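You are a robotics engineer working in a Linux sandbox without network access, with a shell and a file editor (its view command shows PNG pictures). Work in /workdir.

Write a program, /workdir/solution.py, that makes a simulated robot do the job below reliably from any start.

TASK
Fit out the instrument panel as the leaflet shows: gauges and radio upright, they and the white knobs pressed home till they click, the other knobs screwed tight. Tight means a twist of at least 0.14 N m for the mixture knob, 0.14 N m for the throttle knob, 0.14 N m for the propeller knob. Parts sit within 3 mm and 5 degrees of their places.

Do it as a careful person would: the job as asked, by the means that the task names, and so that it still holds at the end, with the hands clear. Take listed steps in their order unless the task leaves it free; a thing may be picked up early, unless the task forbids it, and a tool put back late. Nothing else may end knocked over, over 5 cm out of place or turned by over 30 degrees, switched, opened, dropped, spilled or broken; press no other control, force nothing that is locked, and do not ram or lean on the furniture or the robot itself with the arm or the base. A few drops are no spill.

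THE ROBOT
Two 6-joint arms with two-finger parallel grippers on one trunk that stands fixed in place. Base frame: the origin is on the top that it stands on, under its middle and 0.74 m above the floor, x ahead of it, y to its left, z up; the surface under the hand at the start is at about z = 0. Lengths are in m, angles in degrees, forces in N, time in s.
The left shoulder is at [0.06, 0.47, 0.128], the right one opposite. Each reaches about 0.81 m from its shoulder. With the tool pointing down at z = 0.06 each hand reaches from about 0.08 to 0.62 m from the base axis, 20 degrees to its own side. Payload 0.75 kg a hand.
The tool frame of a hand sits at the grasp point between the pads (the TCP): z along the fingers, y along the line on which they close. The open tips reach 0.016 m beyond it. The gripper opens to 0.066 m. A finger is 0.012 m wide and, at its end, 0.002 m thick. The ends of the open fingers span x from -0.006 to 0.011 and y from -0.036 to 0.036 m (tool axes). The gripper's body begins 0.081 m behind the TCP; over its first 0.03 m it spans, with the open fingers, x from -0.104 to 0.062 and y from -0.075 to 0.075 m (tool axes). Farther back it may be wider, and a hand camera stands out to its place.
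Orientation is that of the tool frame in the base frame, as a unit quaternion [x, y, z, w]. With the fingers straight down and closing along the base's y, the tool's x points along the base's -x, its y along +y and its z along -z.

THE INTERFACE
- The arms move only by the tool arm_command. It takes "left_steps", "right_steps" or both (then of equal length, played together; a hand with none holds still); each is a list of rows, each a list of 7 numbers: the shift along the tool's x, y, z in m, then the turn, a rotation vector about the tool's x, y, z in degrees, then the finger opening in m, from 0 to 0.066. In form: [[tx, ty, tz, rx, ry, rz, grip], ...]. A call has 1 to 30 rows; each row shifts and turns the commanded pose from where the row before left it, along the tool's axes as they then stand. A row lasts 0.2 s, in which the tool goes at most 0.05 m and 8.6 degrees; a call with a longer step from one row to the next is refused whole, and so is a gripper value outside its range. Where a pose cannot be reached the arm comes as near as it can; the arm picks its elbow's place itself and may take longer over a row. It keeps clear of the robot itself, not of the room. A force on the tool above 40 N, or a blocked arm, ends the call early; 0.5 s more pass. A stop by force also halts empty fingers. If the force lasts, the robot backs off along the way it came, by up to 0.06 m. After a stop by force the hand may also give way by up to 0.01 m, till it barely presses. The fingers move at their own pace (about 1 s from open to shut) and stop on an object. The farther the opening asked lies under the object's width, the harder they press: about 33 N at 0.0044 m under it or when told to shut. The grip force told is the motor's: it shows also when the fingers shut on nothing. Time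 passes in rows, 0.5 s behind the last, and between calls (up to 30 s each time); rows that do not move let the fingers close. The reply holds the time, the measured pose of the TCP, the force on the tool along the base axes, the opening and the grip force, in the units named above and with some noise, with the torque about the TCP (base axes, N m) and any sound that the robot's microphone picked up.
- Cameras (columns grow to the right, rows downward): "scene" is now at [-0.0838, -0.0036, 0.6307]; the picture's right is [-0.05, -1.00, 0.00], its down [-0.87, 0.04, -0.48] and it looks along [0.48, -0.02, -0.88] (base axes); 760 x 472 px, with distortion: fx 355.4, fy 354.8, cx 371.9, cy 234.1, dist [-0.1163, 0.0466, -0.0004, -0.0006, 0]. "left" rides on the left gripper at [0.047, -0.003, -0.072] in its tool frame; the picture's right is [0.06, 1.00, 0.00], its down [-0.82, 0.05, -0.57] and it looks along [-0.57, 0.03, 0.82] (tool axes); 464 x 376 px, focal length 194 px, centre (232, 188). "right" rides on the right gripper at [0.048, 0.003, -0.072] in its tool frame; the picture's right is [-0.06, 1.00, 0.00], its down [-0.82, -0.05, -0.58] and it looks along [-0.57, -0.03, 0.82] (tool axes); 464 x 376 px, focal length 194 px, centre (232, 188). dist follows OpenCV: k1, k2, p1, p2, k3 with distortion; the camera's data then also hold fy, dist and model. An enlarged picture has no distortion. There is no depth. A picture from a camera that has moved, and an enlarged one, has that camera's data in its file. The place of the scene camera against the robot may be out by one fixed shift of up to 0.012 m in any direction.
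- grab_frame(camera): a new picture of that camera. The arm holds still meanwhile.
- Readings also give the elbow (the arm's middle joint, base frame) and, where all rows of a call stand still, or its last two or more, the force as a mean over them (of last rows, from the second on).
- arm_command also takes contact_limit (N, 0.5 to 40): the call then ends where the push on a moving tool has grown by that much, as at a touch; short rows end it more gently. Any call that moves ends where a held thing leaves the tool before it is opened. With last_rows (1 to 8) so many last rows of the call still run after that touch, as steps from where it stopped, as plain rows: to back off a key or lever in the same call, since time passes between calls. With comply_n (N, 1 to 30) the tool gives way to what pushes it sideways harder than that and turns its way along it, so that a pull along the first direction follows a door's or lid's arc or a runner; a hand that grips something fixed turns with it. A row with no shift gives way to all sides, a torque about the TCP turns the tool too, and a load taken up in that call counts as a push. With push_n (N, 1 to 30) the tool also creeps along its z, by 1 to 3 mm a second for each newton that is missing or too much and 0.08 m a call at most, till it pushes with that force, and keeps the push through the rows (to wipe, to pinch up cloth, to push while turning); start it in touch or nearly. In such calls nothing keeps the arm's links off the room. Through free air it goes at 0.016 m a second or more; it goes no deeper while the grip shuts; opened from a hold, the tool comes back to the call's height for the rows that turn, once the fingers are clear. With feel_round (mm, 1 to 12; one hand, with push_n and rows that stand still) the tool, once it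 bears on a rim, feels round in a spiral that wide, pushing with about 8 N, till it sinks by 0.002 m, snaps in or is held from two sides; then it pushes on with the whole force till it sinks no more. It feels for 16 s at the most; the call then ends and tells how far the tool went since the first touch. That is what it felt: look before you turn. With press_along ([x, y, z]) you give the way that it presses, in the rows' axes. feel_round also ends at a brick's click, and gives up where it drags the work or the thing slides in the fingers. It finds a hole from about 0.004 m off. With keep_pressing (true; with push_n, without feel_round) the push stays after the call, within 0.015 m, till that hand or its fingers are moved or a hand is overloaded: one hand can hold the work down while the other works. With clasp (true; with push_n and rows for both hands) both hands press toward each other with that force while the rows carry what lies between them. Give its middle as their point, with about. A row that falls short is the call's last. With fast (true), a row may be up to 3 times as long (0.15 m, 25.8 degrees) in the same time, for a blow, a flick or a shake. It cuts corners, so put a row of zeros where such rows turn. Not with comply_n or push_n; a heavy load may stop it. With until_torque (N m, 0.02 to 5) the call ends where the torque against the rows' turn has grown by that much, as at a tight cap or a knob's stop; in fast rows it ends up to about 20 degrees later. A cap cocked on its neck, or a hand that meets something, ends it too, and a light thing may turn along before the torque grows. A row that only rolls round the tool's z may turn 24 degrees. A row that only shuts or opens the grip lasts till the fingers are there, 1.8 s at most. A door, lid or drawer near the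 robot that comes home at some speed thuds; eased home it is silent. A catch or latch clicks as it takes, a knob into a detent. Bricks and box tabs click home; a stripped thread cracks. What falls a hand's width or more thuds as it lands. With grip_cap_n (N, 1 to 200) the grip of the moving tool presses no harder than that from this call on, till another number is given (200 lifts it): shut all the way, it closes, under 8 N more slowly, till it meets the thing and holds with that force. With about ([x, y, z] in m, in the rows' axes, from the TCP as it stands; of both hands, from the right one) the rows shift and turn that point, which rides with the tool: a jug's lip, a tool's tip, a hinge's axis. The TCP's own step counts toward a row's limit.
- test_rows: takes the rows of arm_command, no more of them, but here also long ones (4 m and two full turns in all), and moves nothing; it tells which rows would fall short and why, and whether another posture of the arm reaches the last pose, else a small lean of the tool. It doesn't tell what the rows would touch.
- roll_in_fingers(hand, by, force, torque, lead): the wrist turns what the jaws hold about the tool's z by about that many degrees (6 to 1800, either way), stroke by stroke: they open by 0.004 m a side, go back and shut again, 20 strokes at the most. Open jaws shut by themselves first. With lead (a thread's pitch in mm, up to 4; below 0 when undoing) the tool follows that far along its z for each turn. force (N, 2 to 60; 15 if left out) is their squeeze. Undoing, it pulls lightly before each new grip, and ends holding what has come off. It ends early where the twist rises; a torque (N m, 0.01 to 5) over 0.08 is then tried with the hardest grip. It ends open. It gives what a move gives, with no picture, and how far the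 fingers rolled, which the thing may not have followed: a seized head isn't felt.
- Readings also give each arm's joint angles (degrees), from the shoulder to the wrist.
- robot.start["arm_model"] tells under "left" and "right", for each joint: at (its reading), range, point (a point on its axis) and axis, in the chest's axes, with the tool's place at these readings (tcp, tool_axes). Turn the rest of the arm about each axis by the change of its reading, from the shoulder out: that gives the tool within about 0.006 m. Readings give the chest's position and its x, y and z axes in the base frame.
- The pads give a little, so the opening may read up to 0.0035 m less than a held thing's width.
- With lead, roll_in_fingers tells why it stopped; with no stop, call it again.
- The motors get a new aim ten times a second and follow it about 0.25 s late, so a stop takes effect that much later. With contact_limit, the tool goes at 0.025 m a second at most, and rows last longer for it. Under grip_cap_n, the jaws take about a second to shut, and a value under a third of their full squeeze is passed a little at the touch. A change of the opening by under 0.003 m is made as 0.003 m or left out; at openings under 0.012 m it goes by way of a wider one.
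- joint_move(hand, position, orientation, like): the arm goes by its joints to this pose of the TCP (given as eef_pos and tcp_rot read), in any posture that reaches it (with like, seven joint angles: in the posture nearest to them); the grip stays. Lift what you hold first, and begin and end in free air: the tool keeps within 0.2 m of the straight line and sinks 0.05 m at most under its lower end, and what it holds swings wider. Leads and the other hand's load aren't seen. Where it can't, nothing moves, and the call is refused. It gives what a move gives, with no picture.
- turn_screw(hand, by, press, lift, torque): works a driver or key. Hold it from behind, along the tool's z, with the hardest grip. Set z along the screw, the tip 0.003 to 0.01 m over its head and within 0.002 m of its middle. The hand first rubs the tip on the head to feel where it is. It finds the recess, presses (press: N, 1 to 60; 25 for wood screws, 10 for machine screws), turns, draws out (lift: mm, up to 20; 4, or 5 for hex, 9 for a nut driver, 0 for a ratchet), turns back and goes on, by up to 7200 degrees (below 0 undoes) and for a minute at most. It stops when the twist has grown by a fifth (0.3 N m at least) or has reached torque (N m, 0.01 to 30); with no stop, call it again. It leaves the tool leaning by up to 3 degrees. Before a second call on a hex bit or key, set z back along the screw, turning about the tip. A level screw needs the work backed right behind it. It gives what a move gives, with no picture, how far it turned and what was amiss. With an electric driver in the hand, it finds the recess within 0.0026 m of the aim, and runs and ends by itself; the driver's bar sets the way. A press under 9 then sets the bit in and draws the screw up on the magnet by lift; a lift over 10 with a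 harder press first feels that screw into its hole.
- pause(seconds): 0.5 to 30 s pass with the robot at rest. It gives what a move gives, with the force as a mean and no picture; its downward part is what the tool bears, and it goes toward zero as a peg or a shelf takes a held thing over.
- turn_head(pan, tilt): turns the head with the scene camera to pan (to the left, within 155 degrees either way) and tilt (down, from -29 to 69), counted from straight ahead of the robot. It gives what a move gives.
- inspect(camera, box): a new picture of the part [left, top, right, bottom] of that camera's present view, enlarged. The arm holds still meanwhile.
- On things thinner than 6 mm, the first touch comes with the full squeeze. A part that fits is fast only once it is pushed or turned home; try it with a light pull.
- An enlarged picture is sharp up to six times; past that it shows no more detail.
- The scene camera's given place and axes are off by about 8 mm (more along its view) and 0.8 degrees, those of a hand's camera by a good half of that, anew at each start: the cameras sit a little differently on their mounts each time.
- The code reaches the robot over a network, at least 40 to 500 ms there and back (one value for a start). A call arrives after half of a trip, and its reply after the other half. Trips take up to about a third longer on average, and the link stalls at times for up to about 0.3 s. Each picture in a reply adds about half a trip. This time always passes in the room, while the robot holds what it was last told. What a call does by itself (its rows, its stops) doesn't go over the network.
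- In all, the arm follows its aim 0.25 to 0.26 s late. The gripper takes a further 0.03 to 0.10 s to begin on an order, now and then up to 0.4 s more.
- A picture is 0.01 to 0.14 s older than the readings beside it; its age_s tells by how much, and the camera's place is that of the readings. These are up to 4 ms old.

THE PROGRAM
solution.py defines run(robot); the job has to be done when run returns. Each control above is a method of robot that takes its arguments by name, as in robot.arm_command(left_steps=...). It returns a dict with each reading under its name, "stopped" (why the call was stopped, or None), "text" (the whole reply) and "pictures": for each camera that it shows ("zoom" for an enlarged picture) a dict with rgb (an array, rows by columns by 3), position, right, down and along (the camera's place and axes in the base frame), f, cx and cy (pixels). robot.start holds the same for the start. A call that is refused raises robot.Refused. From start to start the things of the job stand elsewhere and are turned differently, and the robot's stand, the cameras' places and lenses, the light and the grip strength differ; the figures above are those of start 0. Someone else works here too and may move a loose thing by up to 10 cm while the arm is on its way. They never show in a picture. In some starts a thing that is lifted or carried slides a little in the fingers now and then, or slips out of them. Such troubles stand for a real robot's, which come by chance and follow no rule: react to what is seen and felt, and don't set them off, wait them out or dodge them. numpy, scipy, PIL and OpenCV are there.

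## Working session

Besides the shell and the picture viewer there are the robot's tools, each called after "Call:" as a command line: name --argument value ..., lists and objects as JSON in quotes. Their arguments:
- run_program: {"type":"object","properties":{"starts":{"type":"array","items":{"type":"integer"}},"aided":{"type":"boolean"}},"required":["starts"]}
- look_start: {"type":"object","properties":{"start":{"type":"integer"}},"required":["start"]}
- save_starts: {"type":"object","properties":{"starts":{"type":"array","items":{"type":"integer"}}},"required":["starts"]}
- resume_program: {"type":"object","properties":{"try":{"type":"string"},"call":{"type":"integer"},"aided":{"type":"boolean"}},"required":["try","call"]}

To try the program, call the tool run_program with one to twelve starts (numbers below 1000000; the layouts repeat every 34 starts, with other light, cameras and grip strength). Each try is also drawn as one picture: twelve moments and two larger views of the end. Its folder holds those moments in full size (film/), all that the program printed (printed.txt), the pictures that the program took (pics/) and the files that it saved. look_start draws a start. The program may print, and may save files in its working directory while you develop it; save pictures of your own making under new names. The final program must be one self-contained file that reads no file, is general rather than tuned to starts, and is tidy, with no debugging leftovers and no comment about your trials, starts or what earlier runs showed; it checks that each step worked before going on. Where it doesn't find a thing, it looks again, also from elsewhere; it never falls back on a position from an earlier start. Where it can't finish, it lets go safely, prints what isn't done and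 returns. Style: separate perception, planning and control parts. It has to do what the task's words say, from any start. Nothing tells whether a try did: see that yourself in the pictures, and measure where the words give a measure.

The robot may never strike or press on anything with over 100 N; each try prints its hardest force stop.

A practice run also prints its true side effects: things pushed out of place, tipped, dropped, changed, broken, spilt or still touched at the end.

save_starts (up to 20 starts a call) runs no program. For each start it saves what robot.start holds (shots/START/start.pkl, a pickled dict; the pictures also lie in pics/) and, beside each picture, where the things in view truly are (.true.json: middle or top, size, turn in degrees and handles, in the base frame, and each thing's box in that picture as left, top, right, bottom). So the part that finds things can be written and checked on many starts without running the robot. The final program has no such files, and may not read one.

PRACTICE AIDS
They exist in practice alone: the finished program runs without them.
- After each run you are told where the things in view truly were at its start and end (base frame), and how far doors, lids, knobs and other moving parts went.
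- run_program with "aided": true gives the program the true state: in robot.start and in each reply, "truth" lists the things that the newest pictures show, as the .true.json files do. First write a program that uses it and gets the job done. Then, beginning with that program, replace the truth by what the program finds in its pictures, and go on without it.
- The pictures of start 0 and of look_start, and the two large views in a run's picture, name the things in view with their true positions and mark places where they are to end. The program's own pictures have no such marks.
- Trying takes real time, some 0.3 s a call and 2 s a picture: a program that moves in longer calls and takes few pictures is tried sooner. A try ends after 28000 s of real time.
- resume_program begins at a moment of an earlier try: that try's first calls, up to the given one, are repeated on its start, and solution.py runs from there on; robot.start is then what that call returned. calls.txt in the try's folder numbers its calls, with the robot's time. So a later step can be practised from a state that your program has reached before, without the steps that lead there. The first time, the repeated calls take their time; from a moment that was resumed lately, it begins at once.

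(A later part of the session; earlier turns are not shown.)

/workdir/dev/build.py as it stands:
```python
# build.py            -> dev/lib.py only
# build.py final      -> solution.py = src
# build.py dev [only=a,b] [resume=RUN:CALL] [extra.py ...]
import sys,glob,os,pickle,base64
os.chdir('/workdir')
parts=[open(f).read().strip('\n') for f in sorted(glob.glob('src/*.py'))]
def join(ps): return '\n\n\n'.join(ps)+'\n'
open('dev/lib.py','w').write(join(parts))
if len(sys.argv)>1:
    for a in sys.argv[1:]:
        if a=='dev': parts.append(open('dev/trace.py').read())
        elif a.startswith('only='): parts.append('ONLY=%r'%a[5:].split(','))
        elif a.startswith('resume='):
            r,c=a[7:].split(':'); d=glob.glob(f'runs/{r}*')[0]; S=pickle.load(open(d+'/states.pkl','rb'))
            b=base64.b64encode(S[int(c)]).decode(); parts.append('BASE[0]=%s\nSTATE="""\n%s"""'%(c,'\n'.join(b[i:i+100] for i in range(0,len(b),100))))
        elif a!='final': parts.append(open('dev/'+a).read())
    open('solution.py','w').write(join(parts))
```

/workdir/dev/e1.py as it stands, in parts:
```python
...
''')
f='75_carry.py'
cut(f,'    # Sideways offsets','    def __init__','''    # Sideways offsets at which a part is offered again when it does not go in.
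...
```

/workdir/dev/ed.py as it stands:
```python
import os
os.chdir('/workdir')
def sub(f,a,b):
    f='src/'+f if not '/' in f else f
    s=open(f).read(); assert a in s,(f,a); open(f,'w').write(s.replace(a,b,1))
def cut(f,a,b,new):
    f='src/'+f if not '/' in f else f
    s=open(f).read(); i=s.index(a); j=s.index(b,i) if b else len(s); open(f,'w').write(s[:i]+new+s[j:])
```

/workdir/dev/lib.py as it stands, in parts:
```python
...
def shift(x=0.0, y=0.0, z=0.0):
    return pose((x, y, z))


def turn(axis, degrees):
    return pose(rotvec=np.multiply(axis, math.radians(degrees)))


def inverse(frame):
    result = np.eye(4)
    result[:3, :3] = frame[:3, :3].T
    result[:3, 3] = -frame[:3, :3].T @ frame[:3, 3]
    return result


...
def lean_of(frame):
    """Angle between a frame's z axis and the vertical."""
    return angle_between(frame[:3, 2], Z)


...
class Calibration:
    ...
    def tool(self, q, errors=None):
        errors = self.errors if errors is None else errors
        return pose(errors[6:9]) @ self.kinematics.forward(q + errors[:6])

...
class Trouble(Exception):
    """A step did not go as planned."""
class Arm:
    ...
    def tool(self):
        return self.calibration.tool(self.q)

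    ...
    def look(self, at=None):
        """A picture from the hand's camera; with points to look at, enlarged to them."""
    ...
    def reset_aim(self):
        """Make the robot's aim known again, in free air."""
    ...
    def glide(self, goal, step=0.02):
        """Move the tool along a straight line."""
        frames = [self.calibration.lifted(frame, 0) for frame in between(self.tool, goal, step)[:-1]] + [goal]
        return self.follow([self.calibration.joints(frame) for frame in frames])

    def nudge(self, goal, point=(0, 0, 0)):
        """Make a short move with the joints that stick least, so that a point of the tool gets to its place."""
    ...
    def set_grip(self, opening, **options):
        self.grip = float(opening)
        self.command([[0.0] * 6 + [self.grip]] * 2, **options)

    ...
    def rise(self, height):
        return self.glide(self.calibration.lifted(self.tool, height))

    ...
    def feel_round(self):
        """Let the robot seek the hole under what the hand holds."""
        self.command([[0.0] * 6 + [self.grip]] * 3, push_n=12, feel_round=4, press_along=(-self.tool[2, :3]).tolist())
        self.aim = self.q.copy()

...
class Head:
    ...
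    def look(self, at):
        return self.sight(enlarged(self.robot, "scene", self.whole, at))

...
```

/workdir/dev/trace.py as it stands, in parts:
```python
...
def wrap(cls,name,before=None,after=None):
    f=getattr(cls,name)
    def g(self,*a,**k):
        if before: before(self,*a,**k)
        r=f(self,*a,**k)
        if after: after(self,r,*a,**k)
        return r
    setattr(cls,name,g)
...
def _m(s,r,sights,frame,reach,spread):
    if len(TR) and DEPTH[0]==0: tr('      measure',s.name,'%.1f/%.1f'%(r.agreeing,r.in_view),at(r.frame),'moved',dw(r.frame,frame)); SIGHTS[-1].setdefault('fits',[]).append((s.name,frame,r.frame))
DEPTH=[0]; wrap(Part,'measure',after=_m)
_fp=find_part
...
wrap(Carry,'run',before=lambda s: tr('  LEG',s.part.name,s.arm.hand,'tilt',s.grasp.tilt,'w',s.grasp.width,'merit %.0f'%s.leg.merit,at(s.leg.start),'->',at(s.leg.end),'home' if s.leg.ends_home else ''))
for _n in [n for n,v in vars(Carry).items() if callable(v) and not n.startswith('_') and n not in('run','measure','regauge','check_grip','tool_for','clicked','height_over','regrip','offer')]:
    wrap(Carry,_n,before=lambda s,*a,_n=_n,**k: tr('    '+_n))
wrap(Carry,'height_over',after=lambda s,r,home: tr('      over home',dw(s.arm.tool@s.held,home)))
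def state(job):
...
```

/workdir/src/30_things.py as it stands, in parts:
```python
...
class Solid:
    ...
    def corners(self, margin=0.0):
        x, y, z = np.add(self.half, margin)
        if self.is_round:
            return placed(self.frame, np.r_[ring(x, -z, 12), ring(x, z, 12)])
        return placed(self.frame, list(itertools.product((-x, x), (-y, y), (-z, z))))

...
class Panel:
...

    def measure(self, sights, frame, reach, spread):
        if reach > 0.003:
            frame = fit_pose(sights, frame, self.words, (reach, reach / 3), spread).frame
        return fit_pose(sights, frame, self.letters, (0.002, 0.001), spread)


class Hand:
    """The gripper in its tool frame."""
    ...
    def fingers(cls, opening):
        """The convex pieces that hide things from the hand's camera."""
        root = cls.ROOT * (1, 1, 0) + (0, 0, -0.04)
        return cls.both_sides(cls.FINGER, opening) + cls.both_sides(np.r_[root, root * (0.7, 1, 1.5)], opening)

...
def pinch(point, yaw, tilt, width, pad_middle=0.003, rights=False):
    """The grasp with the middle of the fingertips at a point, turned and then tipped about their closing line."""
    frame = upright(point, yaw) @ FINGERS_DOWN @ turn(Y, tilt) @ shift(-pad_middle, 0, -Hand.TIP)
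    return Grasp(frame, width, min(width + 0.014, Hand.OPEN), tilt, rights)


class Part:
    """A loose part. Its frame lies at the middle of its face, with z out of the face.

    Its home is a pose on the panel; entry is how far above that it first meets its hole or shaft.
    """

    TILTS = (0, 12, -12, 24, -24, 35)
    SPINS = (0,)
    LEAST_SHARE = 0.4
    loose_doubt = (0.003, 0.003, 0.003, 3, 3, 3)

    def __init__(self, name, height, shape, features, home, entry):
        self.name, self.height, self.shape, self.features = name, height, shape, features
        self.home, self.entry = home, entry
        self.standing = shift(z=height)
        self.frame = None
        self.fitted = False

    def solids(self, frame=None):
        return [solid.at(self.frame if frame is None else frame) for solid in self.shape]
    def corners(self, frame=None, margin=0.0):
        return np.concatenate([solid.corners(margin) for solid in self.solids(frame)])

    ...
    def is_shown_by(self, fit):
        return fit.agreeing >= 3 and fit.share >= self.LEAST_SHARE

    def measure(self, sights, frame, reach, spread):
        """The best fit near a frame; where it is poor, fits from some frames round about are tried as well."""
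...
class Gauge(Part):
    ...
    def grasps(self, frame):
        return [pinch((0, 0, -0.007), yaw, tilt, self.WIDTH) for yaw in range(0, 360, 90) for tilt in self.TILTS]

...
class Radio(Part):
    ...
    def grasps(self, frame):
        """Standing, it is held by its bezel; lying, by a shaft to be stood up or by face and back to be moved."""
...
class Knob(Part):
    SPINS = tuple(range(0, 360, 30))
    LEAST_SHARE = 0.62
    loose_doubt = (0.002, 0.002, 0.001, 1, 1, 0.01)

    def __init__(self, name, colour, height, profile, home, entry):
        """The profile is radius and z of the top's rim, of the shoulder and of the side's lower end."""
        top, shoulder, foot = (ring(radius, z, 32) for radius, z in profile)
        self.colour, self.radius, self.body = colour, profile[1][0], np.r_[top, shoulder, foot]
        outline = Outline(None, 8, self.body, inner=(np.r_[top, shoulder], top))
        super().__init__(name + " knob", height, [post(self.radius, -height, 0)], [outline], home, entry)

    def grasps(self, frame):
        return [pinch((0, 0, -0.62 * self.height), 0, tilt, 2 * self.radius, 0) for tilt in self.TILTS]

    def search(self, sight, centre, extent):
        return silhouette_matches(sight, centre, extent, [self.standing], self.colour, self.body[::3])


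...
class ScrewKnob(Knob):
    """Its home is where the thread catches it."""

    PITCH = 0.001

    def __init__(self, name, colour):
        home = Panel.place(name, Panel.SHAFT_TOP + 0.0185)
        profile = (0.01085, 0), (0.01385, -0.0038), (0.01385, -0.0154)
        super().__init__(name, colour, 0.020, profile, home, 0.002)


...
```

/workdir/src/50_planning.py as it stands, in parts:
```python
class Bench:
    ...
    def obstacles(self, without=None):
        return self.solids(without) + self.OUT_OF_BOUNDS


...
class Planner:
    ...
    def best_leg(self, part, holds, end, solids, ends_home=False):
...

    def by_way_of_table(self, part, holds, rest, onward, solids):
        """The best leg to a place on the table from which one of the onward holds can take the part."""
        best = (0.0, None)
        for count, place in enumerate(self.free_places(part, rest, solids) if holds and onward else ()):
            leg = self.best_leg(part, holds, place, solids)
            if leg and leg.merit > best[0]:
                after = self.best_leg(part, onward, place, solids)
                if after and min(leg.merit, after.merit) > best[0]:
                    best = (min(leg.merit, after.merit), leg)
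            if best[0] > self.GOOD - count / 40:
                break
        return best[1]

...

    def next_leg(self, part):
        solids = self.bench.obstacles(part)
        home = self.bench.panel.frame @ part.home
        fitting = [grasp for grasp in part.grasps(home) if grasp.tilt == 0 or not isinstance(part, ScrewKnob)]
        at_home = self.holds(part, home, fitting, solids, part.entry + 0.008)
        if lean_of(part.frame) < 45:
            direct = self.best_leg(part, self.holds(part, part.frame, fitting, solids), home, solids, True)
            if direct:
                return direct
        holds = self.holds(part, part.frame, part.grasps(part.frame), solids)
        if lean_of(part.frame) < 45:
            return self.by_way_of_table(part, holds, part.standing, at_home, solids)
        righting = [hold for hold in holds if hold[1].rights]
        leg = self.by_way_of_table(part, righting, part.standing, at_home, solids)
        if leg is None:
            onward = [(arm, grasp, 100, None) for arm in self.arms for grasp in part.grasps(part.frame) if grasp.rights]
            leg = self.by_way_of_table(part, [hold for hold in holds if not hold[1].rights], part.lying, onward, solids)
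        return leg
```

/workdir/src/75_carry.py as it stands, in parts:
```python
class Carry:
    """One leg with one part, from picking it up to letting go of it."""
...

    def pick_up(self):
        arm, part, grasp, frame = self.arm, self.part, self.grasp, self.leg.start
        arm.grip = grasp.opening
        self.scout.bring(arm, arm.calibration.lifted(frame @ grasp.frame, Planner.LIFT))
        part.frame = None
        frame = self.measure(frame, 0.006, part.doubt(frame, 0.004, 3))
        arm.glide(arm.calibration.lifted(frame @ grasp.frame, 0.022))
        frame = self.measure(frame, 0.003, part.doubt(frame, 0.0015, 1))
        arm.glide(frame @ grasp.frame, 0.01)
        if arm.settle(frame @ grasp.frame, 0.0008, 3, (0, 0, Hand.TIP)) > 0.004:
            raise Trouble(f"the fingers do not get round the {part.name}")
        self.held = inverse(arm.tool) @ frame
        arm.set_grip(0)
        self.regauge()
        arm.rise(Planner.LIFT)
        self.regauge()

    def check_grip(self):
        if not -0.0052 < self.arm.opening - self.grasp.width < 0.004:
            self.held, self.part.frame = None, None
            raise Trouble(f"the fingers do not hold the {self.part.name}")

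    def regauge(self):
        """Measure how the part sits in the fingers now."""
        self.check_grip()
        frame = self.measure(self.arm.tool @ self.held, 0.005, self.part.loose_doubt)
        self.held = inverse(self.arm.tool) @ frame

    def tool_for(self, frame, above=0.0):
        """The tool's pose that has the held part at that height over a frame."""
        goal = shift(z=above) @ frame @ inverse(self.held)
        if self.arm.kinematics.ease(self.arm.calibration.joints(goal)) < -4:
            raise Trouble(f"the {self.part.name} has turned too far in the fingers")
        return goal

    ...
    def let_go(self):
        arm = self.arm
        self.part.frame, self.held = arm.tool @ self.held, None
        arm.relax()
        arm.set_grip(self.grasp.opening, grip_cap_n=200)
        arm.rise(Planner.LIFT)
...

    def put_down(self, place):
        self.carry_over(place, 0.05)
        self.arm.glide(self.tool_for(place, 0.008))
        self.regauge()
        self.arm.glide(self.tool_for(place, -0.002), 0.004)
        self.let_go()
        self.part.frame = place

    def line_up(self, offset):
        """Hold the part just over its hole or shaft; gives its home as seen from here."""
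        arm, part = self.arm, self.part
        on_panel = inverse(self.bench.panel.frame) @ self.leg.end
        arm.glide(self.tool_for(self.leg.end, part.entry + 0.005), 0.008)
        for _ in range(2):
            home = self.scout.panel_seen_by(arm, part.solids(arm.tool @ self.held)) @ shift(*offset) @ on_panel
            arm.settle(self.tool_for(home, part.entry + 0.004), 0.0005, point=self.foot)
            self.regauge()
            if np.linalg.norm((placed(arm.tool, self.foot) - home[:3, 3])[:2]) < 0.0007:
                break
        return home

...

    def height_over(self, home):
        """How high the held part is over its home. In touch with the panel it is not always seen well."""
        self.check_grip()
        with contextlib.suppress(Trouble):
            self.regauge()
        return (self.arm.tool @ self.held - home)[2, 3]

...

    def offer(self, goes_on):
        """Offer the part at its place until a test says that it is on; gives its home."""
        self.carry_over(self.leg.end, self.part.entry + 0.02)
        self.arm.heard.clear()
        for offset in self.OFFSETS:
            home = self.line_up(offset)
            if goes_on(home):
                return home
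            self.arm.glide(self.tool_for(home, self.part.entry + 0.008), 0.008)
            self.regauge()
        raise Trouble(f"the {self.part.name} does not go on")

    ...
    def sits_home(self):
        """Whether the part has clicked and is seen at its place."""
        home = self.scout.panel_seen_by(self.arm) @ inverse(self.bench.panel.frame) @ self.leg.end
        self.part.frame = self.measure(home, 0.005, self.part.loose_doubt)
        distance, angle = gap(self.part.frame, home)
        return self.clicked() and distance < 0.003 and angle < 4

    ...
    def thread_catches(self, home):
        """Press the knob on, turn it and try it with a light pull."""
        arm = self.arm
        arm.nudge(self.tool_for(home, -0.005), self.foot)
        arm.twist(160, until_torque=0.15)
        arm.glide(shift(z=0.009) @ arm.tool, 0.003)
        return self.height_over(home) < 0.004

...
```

View /workdir/tmp/m.png

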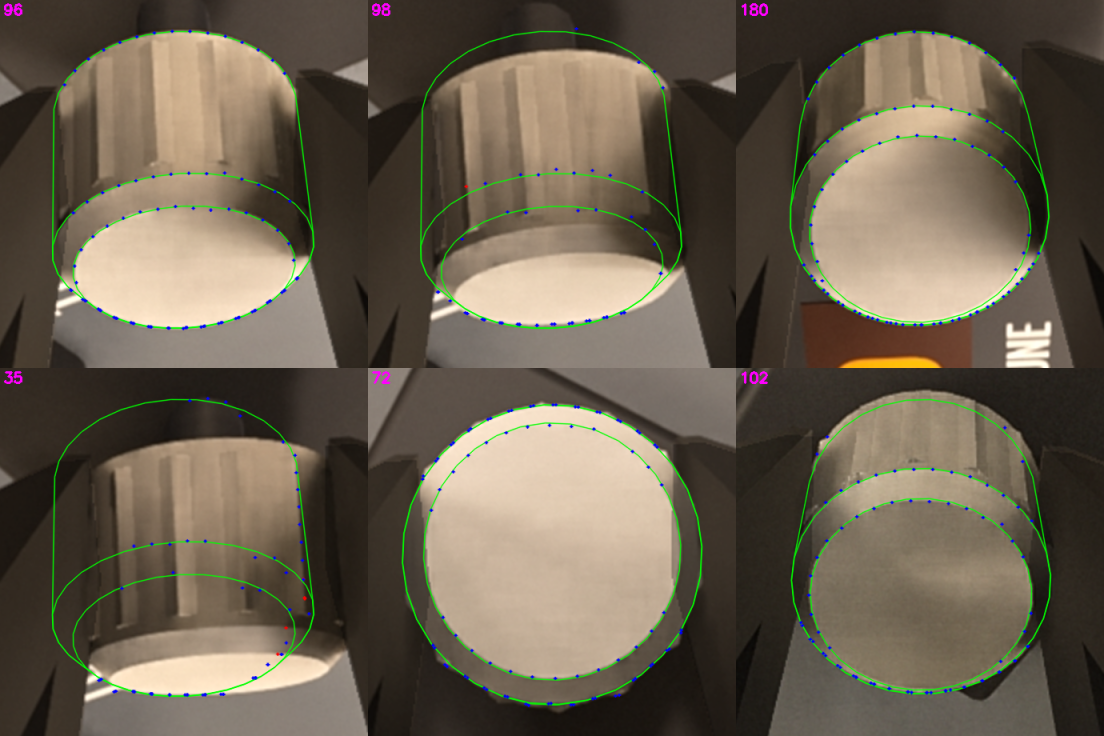

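```bash
cd /workdir/dev; cat > e2.py <<'E'
from ed import *
f='30_things.py'
sub(f,'''        return [pinch((0, 0, -0.62 * self.height), 0, tilt, 2 * self.radius, 0) for tilt in self.TILTS]''',
'''        return [pinch((0, 0, -0.0115 + abs(tilt) / 15000), 0, tilt, 2 * self.radius, 0) for tilt in self.TILTS]''')
sub(f,'''    LEAST_SHARE = 0.4
    loose_doubt''','''    LEAST_SHARE = 0.4
    # The most that the hand may lean while it fits the part, and that the part may turn in the fingers.
    MOST_TILT, MOST_PIVOT = 35, 12
    loose_doubt''')
sub(f,'''    LEAST_SHARE = 0.62
''','''    LEAST_SHARE = 0.62
    MOST_TILT = 0
''')
sub(f,'''    PITCH = 0.001
''','''    PITCH = 0.001
    MOST_PIVOT = 4
''')
f='75_carry.py'
cut(f,'    def measure(self','    def pick_up','''    def measure(self, frames, reach, spread):
        """The part's pose near the first of some frames that fits well, from an enlarged picture."""
        sight, fits = self.arm.look(self.part.corners(frames[0], 0.004 + reach)), []
        for frame in frames:
            fits.append(self.part.measure([sight], frame, reach, spread))
            if fits[-1].share > 0.85:
                break
        fit = max(fits, key=lambda fit: fit.agreeing * fit.share)
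        if not self.part.is_shown_by(fit):
            raise Trouble(f"the {self.part.name} is not where the hand expects it")
        return fit.frame

''')
sub(f,'self.measure(frame, 0.006','self.measure([frame], 0.006')
sub(f,'self.measure(frame, 0.003','self.measure([frame], 0.003')
sub(f,'self.measure(home, 0.005','self.measure([home], 0.005')
sub(f,'''        """Measure how the part sits in the fingers now."""
        self.check_grip()
        frame = self.measure(self.arm.tool @ self.held, 0.005, self.part.loose_doubt)
        self.held = inverse(self.arm.tool) @ frame
''','''        """Measure how the part sits in the fingers now; it may have slid, or swung about their closing line."""
        self.check_grip()
        pads = shift(z=Hand.TIP - 0.005)
        swings = [pads @ turn(Y, angle) @ inverse(pads) for angle in (0, 7, -7, 15, -15, 25, -25)]
        frame = self.measure([self.arm.tool @ swing @ self.held for swing in swings], 0.005, self.part.loose_doubt)
        self.held = inverse(self.arm.tool) @ frame
''')
sub(f,'''        on_panel = inverse(self.bench.panel.frame) @ self.leg.end
''','''        on_panel = inverse(self.bench.panel.frame) @ self.leg.end
        if lean_of(self.grasp.frame @ self.held) > part.MOST_PIVOT:
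            raise Trouble(f"the {part.name} has swung in the fingers")
''')
cut(f,'    def height_over(','    def offer','''    def lies_below(self, height, home):
        """Whether the held part is upright and less than so high over its home. In touch it is not always seen well."""
        self.check_grip()
        with contextlib.suppress(Trouble):
            self.regauge()
        frame = self.arm.tool @ self.held
        return (frame - home)[2, 3] < height and lean_of(frame) < 6

    def enters(self, home):
        """Lower the part into its hole or onto its shaft, feeling round if it lands on the rim."""
        inside = self.part.entry - 0.003
        self.arm.nudge(self.tool_for(home, self.part.entry - 0.007), self.foot)
        if self.lies_below(inside, home):
            return True
        if lean_of(self.arm.tool @ self.held) < 6:
            self.arm.feel_round()
        return self.lies_below(inside, home)

''')
sub(f,'return self.height_over(home) < 0.004','return self.lies_below(0.004, home)')
sub(f,'''            self.arm.glide(self.tool_for(home, self.part.entry + 0.008), 0.008)
''','''            self.arm.rise(0.014)
''')
cut(f,'            self.let_go()\n        else:\n            arm.set_grip',None,'''            self.let_go()
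            part.frame = place
        else:
            part.frame = part.frame if part.fitted else None
            arm.set_grip(self.grasp.opening, grip_cap_n=200)
            arm.rise(max(0.0, 0.12 - arm.tool[2, 3]))
            arm.reset_aim()
''')
f='50_planning.py'
cut(f,'    def next_leg(',None,'''    def next_leg(self, part):
        """The leg that takes the part home, or one after which that is possible or much easier; else None."""
        solids = self.bench.obstacles(part)
        home = self.bench.panel.frame @ part.home
        fitting = [grasp for grasp in part.grasps(home) if abs(grasp.tilt) <= part.MOST_TILT]
        at_home = self.holds(part, home, fitting, solids, part.entry + 0.008)
        holds = self.holds(part, part.frame, part.grasps(part.frame), solids)
        if lean_of(part.frame) < 45:
            direct = self.best_leg(part, [hold for hold in holds if abs(hold[1].tilt) <= part.MOST_TILT], home, solids, True)
            if direct and direct.merit > self.GOOD:
                return direct
            return self.by_way_of_table(part, holds, part.standing, at_home, solids, direct.merit + 4 if direct else 0) or direct
        righting = [hold for hold in holds if hold[1].rights]
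        leg = self.by_way_of_table(part, righting, part.standing, at_home, solids)
        if leg is None:
            onward = [(arm, grasp, 100, None) for arm in self.arms for grasp in part.grasps(part.frame) if grasp.rights]
            leg = self.by_way_of_table(part, [hold for hold in holds if not hold[1].rights], part.lying, onward, solids)
        return leg
''')
sub(f,'''    def by_way_of_table(self, part, holds, rest, onward, solids):''','''    def by_way_of_table(self, part, holds, rest, onward, solids, to_beat=0.0):''')
sub(f,'''        best = (0.0, None)
        for count, place''','''        best = (to_beat, None)
        for count, place''')
sub(f,'''            if best[0] > self.GOOD - count / 40:''','''            if best[1] and best[0] > self.GOOD + 4 - count / 20 or to_beat and count > 200:''')
sub('dev/trace.py',"wrap(Carry,'height_over',after=lambda s,r,home:","wrap(Carry,'lies_below',after=lambda s,r,h,home:")
sub('dev/trace.py',"'height_over','regrip'","'lies_below','regrip'")
sub('dev/trace.py',"DEPTH=[0]; wrap(Part,'measure',after=_m)","""DEPTH=[0]; FITS=[]
wrap(Part,'measure',after=lambda s,r,*a: FITS.append(r))
_cm=Carry.measure
def cm(s,frames,reach,spread):
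    FITS.clear()
    try: return _cm(s,frames,reach,spread)
    finally:
        if FITS: _m(s.part,max(FITS,key=lambda f:f.agreeing*f.share),None,frames[0],reach,spread)
Carry.measure=cm""")
E
python3 e2.py; python3 build.py dev; cat t_plan.py; cat t_none.py
```

```text
from rl import *
import time,json
WORLDS=pickle.load(open('worlds.pkl','rb'))
class Rb: pass
def world(s):
    st=pickle.load(open(f'/workdir/shots/{s}/start.pkl','rb')); r=Rb(); r.start=st
    arms=[Arm(r,h) for h in('left','right')]; B=Bench([a.kinematics.shoulder for a in arms]); T={}
    B.panel.frame,T=WORLDS[s]; h=Head(None); h.whole=h.sight(st['pictures']['scene'])
    lf=[t for t in T if t['name']=='leaflet']
    B.set_leaflet(upright((*lf[0]['centre'][:2],0),lf[0]['yaw']+90)@shift(-0.095) if lf else find_leaflet(h.whole)[1])
    W=[t for t in T if t['name']=='radio knob']
    for p in B.parts:
        t=W.pop() if isinstance(p,PushKnob) and W else ([t for t in T if t['name'].startswith(p.name) and 'radio knob'!=t['name']]+[None])[0]
        if t: p.frame=upright((*t['centre'][:2],0),t['yaw'] if len(p.SPINS)==1 else 0)@(shift(0,-0.012)@p.lying if p.name=='radio' else p.standing)
    return arms,B
if __name__=='__main__':
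  for s in map(int,sys.argv[1:]):
    arms,B=world(s); pl=Planner(B,arms); out=[]; t0=time.time()
    for p in B.parts:
        o=p.name[:4]+':'
        for k in range(4):
            if p.frame is None: o+='?'; break
            leg=pl.next_leg(p)
            if leg is None: o+='NONE'; break
            o+='%s%d(%d)'%(leg.arm.hand[0],leg.grasp.tilt,leg.merit); p.frame=leg.end
            if leg.ends_home: break
        p.frame=B.panel.frame@p.home; p.fitted=True; out.append(o)
    print(s,' '.join(out),round(time.time()-t0),flush=True)
from t_plan import *
for a in sys.argv[1:]:
    s,name=a.split(':'); s=int(s)
    arms,B=world(s); pl=Planner(B,arms)
    p=[q for q in B.parts if q.name.startswith(name)][0]
    for q in B.parts[:B.parts.index(p)]: q.frame=B.panel.frame@q.home
    sol=B.obstacles(p)
    print(s,name,p.frame[:3,3],round(yaw_of(p.frame)),'panel',B.panel.frame[:2,3],'onpanel',placed(inverse(B.panel.frame),p.frame[:3,3]),'leaf',B.leaflet[0].frame[:3,3])
    res=[]
    for arm in arms:
        for g in p.grasps(p.frame):
            for sp in p.SPINS:
                T=p.frame@turn(Z,sp)@g.frame
                qs=[arm.calibration.joints(arm.calibration.lifted(T,l) if l else T) for l in (0,.06)]
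                e=[arm.kinematics.ease(q) for q in qs]
                if e[0]>-10:
                    rooms=[clearance(arm,qs,g.opening,[x]) for x in sol]; o=np.argsort(rooms)[:2]
                    res.append((round(float(min(rooms)),4),o,round(float(rooms[o[1]]),4),arm.hand,g.rights,g.tilt,round(yaw_of(T)),np.round(e)))
    res.sort(key=lambda r:-r[0])
    for r in res[:7]: print('    ',r)
```

```bash
cd /workdir/dev; cp lib.py /workdir/tmp/lib_snapshot.py; (nohup python3 t_plan.py $(seq 0 33) > ../tmp/plan.txt 2>&1 &)
```

```text
(no output)
```

Call:
run_program --starts '[0,1,2,3]' --aided true

```text
start 0: the program ran to its end; ended at 1073 s after 658 calls; force stops 6, the hardest at 47 N; side effects: none; picture: runs/021_start0/film.png
truly, at the start (base frame, m): airspeed gauge middle [0.383, 0.33, 0.017], turned 105.0 degrees; horizon gauge middle [0.166, 0.201, 0.023], turned 134.0 degrees; altitude gauge middle [0.496, 0.338, 0.02], turned -138.0 degrees; turn gauge middle [0.454, -0.014, 0.018], turned 75.0 degrees; heading gauge middle [0.114, 0.301, 0.021], turned 45.0 degrees; climb gauge middle [0.399, 0.232, 0.015], turned 34.0 degrees; radio module middle [0.331, -0.331, 0.016], turned 145.0 degrees; radio knob middle [0.108, -0.123, 0.007], turned -165.0 degrees; radio knob middle [0.439, -0.18, 0.007], turned -163.0 degrees; mixture knob middle [0.083, 0.027, 0.01], turned 112.0 degrees; throttle knob middle [0.272, -0.465, 0.01], turned 157.0 degrees; propeller knob middle [0.183, -0.279, 0.01], turned -37.0 degrees; leaflet middle [0.625, -0.008, 0.133], turned -83.0 degrees
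truly, at the end (base frame, m): airspeed gauge middle [0.366, 0.068, 0.047], turned -90.0 degrees; horizon gauge middle [0.366, -0.008, 0.041], turned -90.0 degrees; altitude gauge middle [0.366, -0.084, 0.044], turned -90.0 degrees; turn gauge middle [0.288, 0.068, 0.045], turned -90.0 degrees; heading gauge middle [0.288, -0.008, 0.042], turned -90.0 degrees; climb gauge middle [0.288, -0.084, 0.048], turned -90.0 degrees; radio module middle [0.212, -0.008, 0.049], turned -90.0 degrees; radio knob middle [0.212, 0.032, 0.07], turned -75.0 degrees; radio knob middle [0.212, -0.048, 0.07], turned 164.0 degrees; mixture knob middle [0.224, -0.172, 0.084], turned 139.0 degrees; throttle knob middle [0.364, -0.172, 0.084], turned -163.0 degrees; propeller knob middle [0.294, -0.172, 0.084], turned 82.0 degrees
376 Trouble: the tuning knob has swung in the fingers

start 1: the program ran to its end; ended at 1288 s after 858 calls; force stops 2, the hardest at 40 N; side effects: none; picture: runs/021_start1/film.png
truly, at the start (base frame, m): airspeed gauge middle [0.215, 0.129, 0.017], turned -74.0 degrees; horizon gauge middle [0.374, 0.128, 0.023], turned 128.0 degrees; altitude gauge middle [0.212, 0.302, 0.02], turned -24.0 degrees; turn gauge middle [0.103, -0.135, 0.018], turned -65.0 degrees; heading gauge middle [0.114, 0.256, 0.021], turned -24.0 degrees; climb gauge middle [0.257, 0.217, 0.015], turned 107.0 degrees; radio module middle [0.357, -0.518, 0.016], turned 108.0 degrees; radio knob middle [0.441, -0.186, 0.007], turned 78.0 degrees; radio knob middle [0.478, -0.267, 0.007], turned 164.0 degrees; mixture knob middle [0.395, -0.423, 0.01], turned 152.0 degrees; throttle knob middle [0.281, -0.578, 0.01], turned 162.0 degrees; propeller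 knob middle [0.154, -0.362, 0.01], turned -18.0 degrees; magnifying glass middle [0.69, 0.38, 0.009], turned -78.0 degrees; leaflet middle [0.626, -0.233, 0.133], turned -95.0 degrees
truly, at the end (base frame, m): airspeed gauge middle [0.366, -0.032, 0.047], turned -90.0 degrees; horizon gauge middle [0.366, -0.108, 0.041], turned -90.0 degrees; altitude gauge middle [0.366, -0.184, 0.044], turned -90.0 degrees; turn gauge middle [0.288, -0.032, 0.045], turned -90.0 degrees; heading gauge middle [0.288, -0.108, 0.042], turned -90.0 degrees; climb gauge middle [0.288, -0.184, 0.048], turned -90.0 degrees; radio module middle [0.212, -0.108, 0.049], turned -90.0 degrees; radio knob middle [0.212, -0.148, 0.07], turned 133.0 degrees; radio knob middle [0.212, -0.068, 0.07], turned 132.0 degrees; mixture knob middle [0.224, -0.272, 0.084], turned -152.0 degrees; throttle knob middle [0.364, -0.272, 0.084], turned -140.0 degrees; propeller knob middle [0.154, -0.362, 0.01], turned -18.0 degrees
truly, parts that move: stapler arm turns from 0 (shut) to 9 (open) degrees: -0 at the start, -0 to -0 on the way, -0 at the end
316 Trouble: the radio is not where the hand expects it
415 Trouble: the volume knob has swung in the fingers
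592 Trouble: the fingers do not get round the propeller knob
613 Trouble: the fingers do not get round the propeller knob
634 Trouble: the fingers do not get round the propeller knob
655 Trouble: the fingers do not get round the propeller knob
676 Trouble: the fingers do not get round the propeller knob
697 Trouble: the fingers do not get round the propeller knob
718 Trouble: the fingers do not get round the propeller knob
739 Trouble: the fingers do not get round the propeller knob
760 Trouble: the fingers do not get round the propeller knob
781 Trouble: the fingers do not get round the propeller knob
785 Not done: the propeller knob: the fingers do not get round the propeller knob

start 2: the program ran to its end; ended at 957 s after 690 calls; force stops 3, the hardest at 55 N; side effects: none; picture: runs/021_start2/film.png
truly, at the start (base frame, m): airspeed gauge middle [0.203, 0.38, 0.017], turned -46.0 degrees; horizon gauge middle [0.42, 0.429, 0.023], turned -6.0 degrees; altitude gauge middle [0.536, 0.513, 0.02], turned -166.0 degrees; turn gauge middle [0.459, 0.338, 0.018], turned 41.0 degrees; heading gauge middle [0.307, 0.412, 0.021], turned -78.0 degrees; climb gauge middle [0.217, 0.555, 0.015], turned -171.0 degrees; radio module middle [0.339, -0.24, 0.016], turned 3.0 degrees; radio knob middle [0.487, -0.22, 0.007], turned 161.0 degrees; radio knob middle [0.534, -0.082, 0.007], turned 39.0 degrees; mixture knob middle [0.486, -0.094, 0.01], turned 7.0 degrees; throttle knob middle [0.469, 0.006, 0.01], turned -106.0 degrees; propeller knob middle [0.08, -0.077, 0.01], turned 4.0 degrees; leaflet middle [0.64, 0.184, 0.133], turned -98.0 degrees
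truly, at the end (base frame, m): airspeed gauge middle [0.366, 0.268, 0.047], turned -89.0 degrees; horizon gauge middle [0.366, 0.192, 0.041], turned -90.0 degrees; altitude gauge middle [0.366, 0.116, 0.044], turned -90.0 degrees; turn gauge middle [0.288, 0.268, 0.045], turned -90.0 degrees; heading gauge middle [0.288, 0.192, 0.042], turned -90.0 degrees; climb gauge middle [0.288, 0.116, 0.048], turned -90.0 degrees; radio module middle [0.212, 0.192, 0.049], turned -90.0 degrees; radio knob middle [0.212, 0.232, 0.07], turned -131.0 degrees; radio knob middle [0.212, 0.152, 0.07], turned 90.0 degrees; mixture knob middle [0.224, 0.028, 0.084], turned 66.0 degrees; throttle knob middle [0.364, 0.028, 0.084], turned -19.0 degrees; propeller knob middle [0.294, 0.028, 0.084], turned -42.0 degrees
334 Trouble: the volume knob has swung in the fingers
393 Trouble: the fingers do not get round the tuning knob
452 Trouble: the tuning knob has swung in the fingers

start 3: the program ran to its end; ended at 1055 s after 728 calls; force stops 15, the hardest at 52 N; side effects: none; picture: runs/021_start3/film.png
truly, at the start (base frame, m): airspeed gauge middle [0.445, 0.123, 0.017], turned -47.0 degrees; horizon gauge middle [0.028, -0.096, 0.023], turned 88.0 degrees; altitude gauge middle [0.322, 0.198, 0.02], turned -150.0 degrees; turn gauge middle [0.501, 0.266, 0.018], turned -104.0 degrees; heading gauge middle [0.135, 0.175, 0.021], turned -135.0 degrees; climb gauge middle [0.294, 0.292, 0.015], turned 7.0 degrees; radio module middle [0.251, -0.615, 0.016], turned 58.0 degrees; radio knob middle [0.063, -0.159, 0.007], turned 71.0 degrees; radio knob middle [0.139, -0.318, 0.007], turned 172.0 degrees; mixture knob middle [0.456, -0.232, 0.01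], turned 108.0 degrees; throttle knob middle [0.347, -0.486, 0.01], turned -14.0 degrees; propeller knob middle [0.268, -0.392, 0.01], turned -41.0 degrees; leaflet middle [0.623, -0.034, 0.133], turned -91.0 degrees
truly, at the end (base frame, m): airspeed gauge middle [0.366, -0.032, 0.047], turned -90.0 degrees; horizon gauge middle [0.366, -0.108, 0.041], turned -90.0 degrees; altitude gauge middle [0.366, -0.184, 0.044], turned -90.0 degrees; turn gauge middle [0.288, -0.032, 0.045], turned -90.0 degrees; heading gauge middle [0.288, -0.108, 0.043], turned -90.0 degrees; climb gauge middle [0.288, -0.184, 0.048], turned -90.0 degrees; radio module middle [0.212, -0.108, 0.049], turned -90.0 degrees; radio knob middle [0.212, -0.148, 0.07], turned 41.0 degrees; radio knob middle [0.212, -0.068, 0.07], turned -157.0 degrees; mixture knob middle [0.224, -0.272, 0.084], turned -13.0 degrees; throttle knob middle [0.364, -0.272, 0.084], turned 15.0 degrees; propeller knob middle [0.294, -0.272, 0.084], turned -11.0 degrees
228 Trouble: the left arm was stopped: stopped in row 1 (left hand): the held thing left the tool; the commanded pose is now the measured one
316 Trouble: the heading gauge does not click home
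320 Not done: the heading gauge: the heading gauge does not click home
```

```bash
cd /workdir; cat tmp/plan.txt | grep -n "NONE\|(.)\|(1[0-4])" | cut -c1-260; wc -l tmp/plan.txt; awk '$1>=222 && $1<=320' runs/021_start3/trace.txt | cut -c1-140 | grep -v "found\|panel \["
```

```text
6:5 airs:l-24(20) hori:l0(27) alti:l-12(25) turn:l0(27) head:l0(27) clim:NONE radi:r32(27)r-12(24) volu:r0(30)l0(27) tuni:r24(28)r0(24) mixt:r0(30) prop:r0(30) thro:r0(30) 5
13:12 airs:l0(27) hori:l0(27) alti:l-12(25) turn:l0(27) head:l-12(25) clim:l0(27) radi:r48(25)r-12(24) volu:r0(30)l0(27) tuni:NONE mixt:r0(30) prop:r0(30) thro:r0(30) 4
20:19 airs:l-24(23) hori:l-12(25)l35(21) alti:r-12(24) turn:l-12(25) head:l24(22) clim:l0(30)r-24(21) radi:NONE volu:r0(27) tuni:r0(27) mixt:r0(30) prop:r24(28)r0(28) thro:r0(30) 11
34 tmp/plan.txt
 222       measure heading gauge 12.0/12.0 (128 162 41.6 y-136 l0.0) moved [-0.2 0.1 -0.2 0.0 0.0 -0.0]
 223       settle [-0.5 0.0 -1.5 0.4 0.1 0.3]
 224       grip 0 -> 0.053
 225       measure heading gauge 11.0/11.0 (128 162 41.5 y-136 l0.1) moved [0.1 0.2 0.9 0.1 -0.0 0.3]
 227       measure heading gauge 12.0/12.0 (127 161 93.7 y-137 l1.7) moved [-0.0 -0.2 -5.4 1.4 -0.7 0.0]
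 227     snap_in
 227     carry_over
 228       ! None stopped in row 1 (left hand): the held thing left the tool
 228 PRINT Trouble: the left arm was stopped: stopped in row 1 (left hand): the held thing left the tool; the commanded pose is now the meas
 228     give_up
 229       grip 0.066 -> 0.066
 231   survey
 232       travel left (270 500 300.0 y0 l0.0) [0.7 -2.3 -0.8 0.0 -0.1 -0.2]
 240   LEG heading gauge left tilt 24 w 0.054 merit 23 (146 176 41.9 y-106 l0.0) -> (277 -124 62.5 y-91 l0.0) home
 240     pick_up
 241       travel left (148 185 108.3 y74 l24.0) [1.9 0.5 -2.1 0.6 0.2 0.3]
 242       measure heading gauge 12.0/12.0 (145 176 41.6 y-106 l0.0) moved [-0.3 0.1 -0.3 -0.0 -0.0 -0.0]
 244       measure heading gauge 12.0/12.0 (145 176 41.5 y-107 l0.0) moved [-0.1 -0.1 -0.1 0.0 0.0 -0.0]
 246       settle [0.3 0.4 -1.1 0.0 -0.2 -0.1]
 247       grip 0 -> 0.053
 248       measure heading gauge 11.0/11.0 (145 176 41.6 y-107 l0.2) moved [0.2 -0.2 0.4 0.2 -0.0 -0.1]
 250       measure heading gauge 11.0/11.0 (144 177 99.9 y-107 l0.7) moved [0.2 -0.1 1.1 0.1 -0.1 0.0]
 250     snap_in
 250     carry_over
 251       travel left (277 -114 118.5 y89 l24.1) [-0.8 -2.3 -1.4 -0.1 0.1 -0.2]
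 252       measure heading gauge 11.0/11.0 (277 -126 111.3 y-91 l0.3) moved [0.1 0.1 -0.3 -0.2 0.1 0.0]
 252     line_up
 256       settle [-0.4 -0.1 0.7 0.0 -0.3 0.1]
 257       measure heading gauge 11.0/11.0 (277 -124 98.1 y-91 l0.3) moved [-0.0 -0.0 0.2 0.1 0.0 -0.0]
 257     enters
 259       measure heading gauge 11.0/11.0 (276 -124 85.6 y-91 l0.7) moved [-0.2 0.1 0.3 0.2 -0.0 0.1]
 259       over home [-0.6 0.5 22.9 -0.2 -0.6 0.2]
 260     press_till_click
 261       press 10 [ 14. -32.  17.] (277 -114 68.5 y89 l23.8)
 262       ! None stopped in row 1 (left hand): the force on the tool passed its limit at 40 N 
 262       press 17 [-3.  6.  1.] (277 -114 68.7 y88 l23.6)
 263       ! None stopped in row 2 (left hand): the force on the tool passed its limit at 40 N 
 263       press 24 [-3.  7. -0.] (276 -113 68.9 y88 l23.4)
 264       press 31 [-5. -8. 13.] (276 -112 68.6 y86 l22.3)
 264     let_go
 266       grip 0.066 -> 0.066
 268     sits_home
 270       measure heading gauge 12.0/12.0 (277 -124 64.1 y-90 l0.2) moved [0.2 0.1 1.2 0.1 -0.2 0.6]
 270     press_on_face
 271       grip 0 -> 0.0
 276       settle [1.2 -1.3 2.7 -0.8 -0.2 0.2]
 277     press_till_click
 278       press 17 [  7. -22.  20.] (277 -112 78.3 y87 l23.1)
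 279       ! None stopped in row 1 (left hand): the force on the tool passed its limit at 40 N 
 279       press 25 [-6. 11. -3.] (277 -110 78.8 y86 l22.5)
 280       ! None stopped in row 2 (left hand): the force on the tool passed its limit at 40 N 
 280       press 33 [-5. 10. -2.] (277 -109 78.9 y86 l21.7)
 281       ! None stopped in row 3 (left hand): the force on the tool passed its limit at 40 N 
 281       press 41 [-7. 16. -3.] (276 -105 79.0 y85 l21.2)
 282       ! None stopped in row 3 (left hand): the force on the tool passed its limit at 47 N 
 282       press 48 [-2.  4.  3.] (275 -104 78.1 y84 l20.6)
 284       grip 0.066 -> 0.066
 285     sits_home
 287       measure heading gauge 12.0/12.0 (277 -124 63.9 y-91 l0.3) moved [0.0 0.4 1.1 0.2 -0.2 0.1]
 287     press_on_face
 288       grip 0 -> 0.0
 289       settle [0.0 0.3 2.3 0.1 -0.2 -0.0]
 290     press_till_click
 291       ! None stopped in row 1 (left hand): the force on the tool passed its limit at 40 N 
 291       press 17 [-3.  7. -1.] (278 -111 79.5 y88 l23.8)
 292       press 25 [  6. -22.  22.] (277 -108 77.8 y86 l22.4)
 293       press 33 [-4. -3. 24.] (277 -106 78.0 y86 l21.5)
 294       ! None stopped in row 1 (left hand): the force on the tool passed its limit at 52 N 
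 294       press 41 [-5.  9. -1.] (277 -105 78.7 y85 l21.2)
 295       ! None stopped in row 3 (left hand): the force on the tool passed its limit at 40 N 
 295       press 48 [-2.  5.  0.] (276 -105 78.7 y85 l21.0)
 297       grip 0.066 -> 0.066
 298     sits_home
 300       measure heading gauge 12.0/12.0 (278 -124 63.8 y-91 l0.3) moved [0.2 0.3 1.0 0.3 -0.2 0.3]
 300     press_on_face
 301       grip 0 -> 0.0
 305       settle [-0.0 -0.2 2.5 0.2 0.5 -0.1]
 306     press_till_click
 307       press 17 [  2. -15.  19.] (277 -113 78.2 y87 l23.4)
 308       ! None stopped in row 1 (left hand): the force on the tool passed its limit at 40 N 
 308       press 25 [-3. 11. -2.] (278 -111 79.3 y86 l22.9)
 309       ! None stopped in row 2 (left hand): the force on the tool passed its limit at 40 N 
 309       press 33 [-4.  9. -2.] (277 -110 78.8 y85 l22.3)
 310       ! None stopped in row 3 (left hand): the force on the tool passed its limit at 42 N 
 310       press 41 [-9. 18. -4.] (277 -106 79.2 y85 l21.3)
 311       ! None stopped in row 3 (left hand): the force on the tool passed its limit at 47 N 
 311       press 48 [-5.  8. -1.] (276 -105 78.8 y84 l21.0)
 313       grip 0.066 -> 0.066
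 314     sits_home
 316       measure heading gauge 12.0/12.0 (277 -124 63.6 y-91 l0.5) moved [0.0 0.5 1.0 0.4 -0.2 0.0]
 316 PRINT Trouble: the heading gauge does not click home
 316     give_up
 318       grip 0.066 -> 0.066
 320 PRINT Not done: the heading gauge: the heading gauge does not click home
 320 PART climb gauge call 320 t=447 real 465
 320   LEG climb gauge left tilt 0 w 0.054 merit 31 (289 276 30.0 y6 l0.0) -> (240 160 30.0 y0 l0.0) 
 320     pick_up
```

```bash
cd /workdir; awk '$1>=584 && $1<=614' runs/021_start1/trace.txt | cut -c1-140 | grep -v "found\|panel \["; echo; awk '$1>=306 && $1<=330' runs/021_start1/trace.txt | cut -c1-140 | grep -v "found\|panel \["; echo;  awk '$1>=396 && $1<=416' runs/021_start1/trace.txt | cut -c1-140 | grep -v "found\|panel \["
```

```text
 584 PRINT Fitted the mixture knob
 584 PART propeller knob call 584 t=917 real 926
 584   LEG propeller knob right tilt 12 w 0.0277 merit 23 (145 -357 20.2 y90 l0.0) -> (240 -440 20.0 y0 l0.0) 
 584     pick_up
 585       travel right (145 -354 85.2 y90 l12.0) [0.1 2.4 2.2 0.5 -0.1 0.1]
 586       measure propeller knob 11.3/12.0 (147 -359 21.2 y90 l0.0) moved [1.4 -2.2 1.0 0.0 -0.0 0.0]
 588       measure propeller knob 11.4/12.0 (147 -359 20.9 y90 l0.0) moved [-0.2 -0.2 -0.3 -0.0 0.0 0.0]
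 592       settle [-0.6 0.3 10.5 -0.2 0.3 0.0]
 592 PRINT Trouble: the fingers do not get round the propeller knob
 592     give_up
 594       grip 0.0417 -> 0.0419
 596   survey
 597       travel right (270 -500 300.0 y0 l0.0) [-1.5 0.5 0.3 0.1 0.2 0.1]
 605   LEG propeller knob right tilt 12 w 0.0277 merit 23 (145 -357 20.3 y90 l0.0) -> (240 -440 20.0 y0 l0.0) 
 605     pick_up
 606       travel right (145 -354 85.2 y90 l12.0) [0.7 0.4 0.9 0.1 -0.1 -0.3]
 607       measure propeller knob 11.1/12.0 (147 -359 21.4 y90 l0.0) moved [1.4 -2.3 1.1 0.0 -0.0 0.0]
 609       measure propeller knob 11.7/12.0 (147 -359 21.0 y90 l0.0) moved [0.1 -0.2 -0.4 -0.0 0.0 0.0]
 613       settle [-0.9 -2.5 14.7 -0.3 -0.1 -0.3]
 613 PRINT Trouble: the fingers do not get round the propeller knob
 613     give_up

 306     press_till_click
 307       ! snap None
 307       press 10 [ 6.  4. 20.] (276 -181 69.3 y-0 l23.1)
 307     let_go
 309       grip 0.066 -> 0.0658
 311     sits_home
 313       measure climb gauge 12.0/12.0 (280 -180 62.1 y-90 l0.2) moved [0.2 -0.1 -0.5 -0.2 -0.1 -0.2]
 313 PRINT Fitted the climb gauge
 313 PART radio call 313 t=475 real 492
 313   LEG radio left tilt 32 w 0.006 merit 27 (297 681 18.2 y-180 l80.5) -> (297 681 36.0 y0 l0.0) 
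 313     pick_up
 314       travel right (270 -500 300.0 y0 l0.0) [1.1 0.2 -0.1 -0.2 -0.1 -0.0]
 315       travel left (337 697 87.9 y-90 l48.5) [-0.1 2.3 1.5 0.9 -0.3 0.2]
 316       measure radio 3.8/19.7 (297 685 17.9 y179 l80.5) moved [0.1 4.0 -0.3 0.0 0.1 -0.6]
 316 PRINT Trouble: the radio is not where the hand expects it
 316     give_up
 318       grip 0.02 -> 0.0204
 320   survey
 321       travel left (270 500 300.0 y0 l0.0) [1.0 0.4 -1.5 -0.1 0.3 -0.1]
 329   sweep
 330       travel right (455 -255 136.3 y0 l20.0) [-1.9 0.9 1.5 -0.1 0.1 0.0]

 398       settle [-0.7 0.3 -0.2 -0.3 0.7 -0.1]
 399       grip 0 -> 0.0179
 400       measure volume knob 8.7/9.0 (470 -262 14.2 y150 l0.4) moved [-0.4 0.0 -0.0 -0.1 -0.1 -0.0]
 402       measure volume knob 8.5/9.0 (470 -261 73.6 y150 l0.0) moved [-0.2 -0.1 0.6 -0.1 0.4 0.0]
 402     snap_in
 402     carry_over
 403       travel right (204 -64 109.9 y60 l0.6) [-1.2 0.3 -0.6 0.1 0.1 -0.2]
 404       measure volume knob 8.2/9.0 (202 -64 103.0 y60 l0.5) moved [-0.2 -0.2 -2.0 -0.5 0.3 0.0]
 404     line_up
 408       settle [0.3 0.3 0.0 -0.5 -0.1 0.1]
 409       measure volume knob 8.4/9.2 (203 -65 89.2 y60 l0.7) moved [-0.1 -0.2 -0.1 -0.2 -0.1 0.0]
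 409     enters
 411       measure volume knob 8.9/9.1 (204 -64 83.3 y60 l1.4) moved [-0.2 0.2 0.2 -1.8 1.1 -0.0]
 411       over home [0.3 0.8 6.5 -1.3 0.4 0.2]
 412       ! None stopped in row 3 (right hand): it sank and bears again, or is held from two sides
 412       felt [0.0007, 0.0007, -0.0036]
 413       measure volume knob 8.5/8.7 (205 -62 80.7 y61 l14.5) moved [-0.0 0.7 0.9 -12.0 7.0 0.1]
 413       over home [1.3 2.2 3.8 -12.5 7.4 0.6]
 415       measure volume knob 8.7/8.8 (205 -61 103.5 y61 l13.2) moved [-0.4 0.1 0.7 0.3 -0.1 -0.0]
 415     line_up
 415 PRINT Trouble: the volume knob has swung in the fingers
 415     give_up
```

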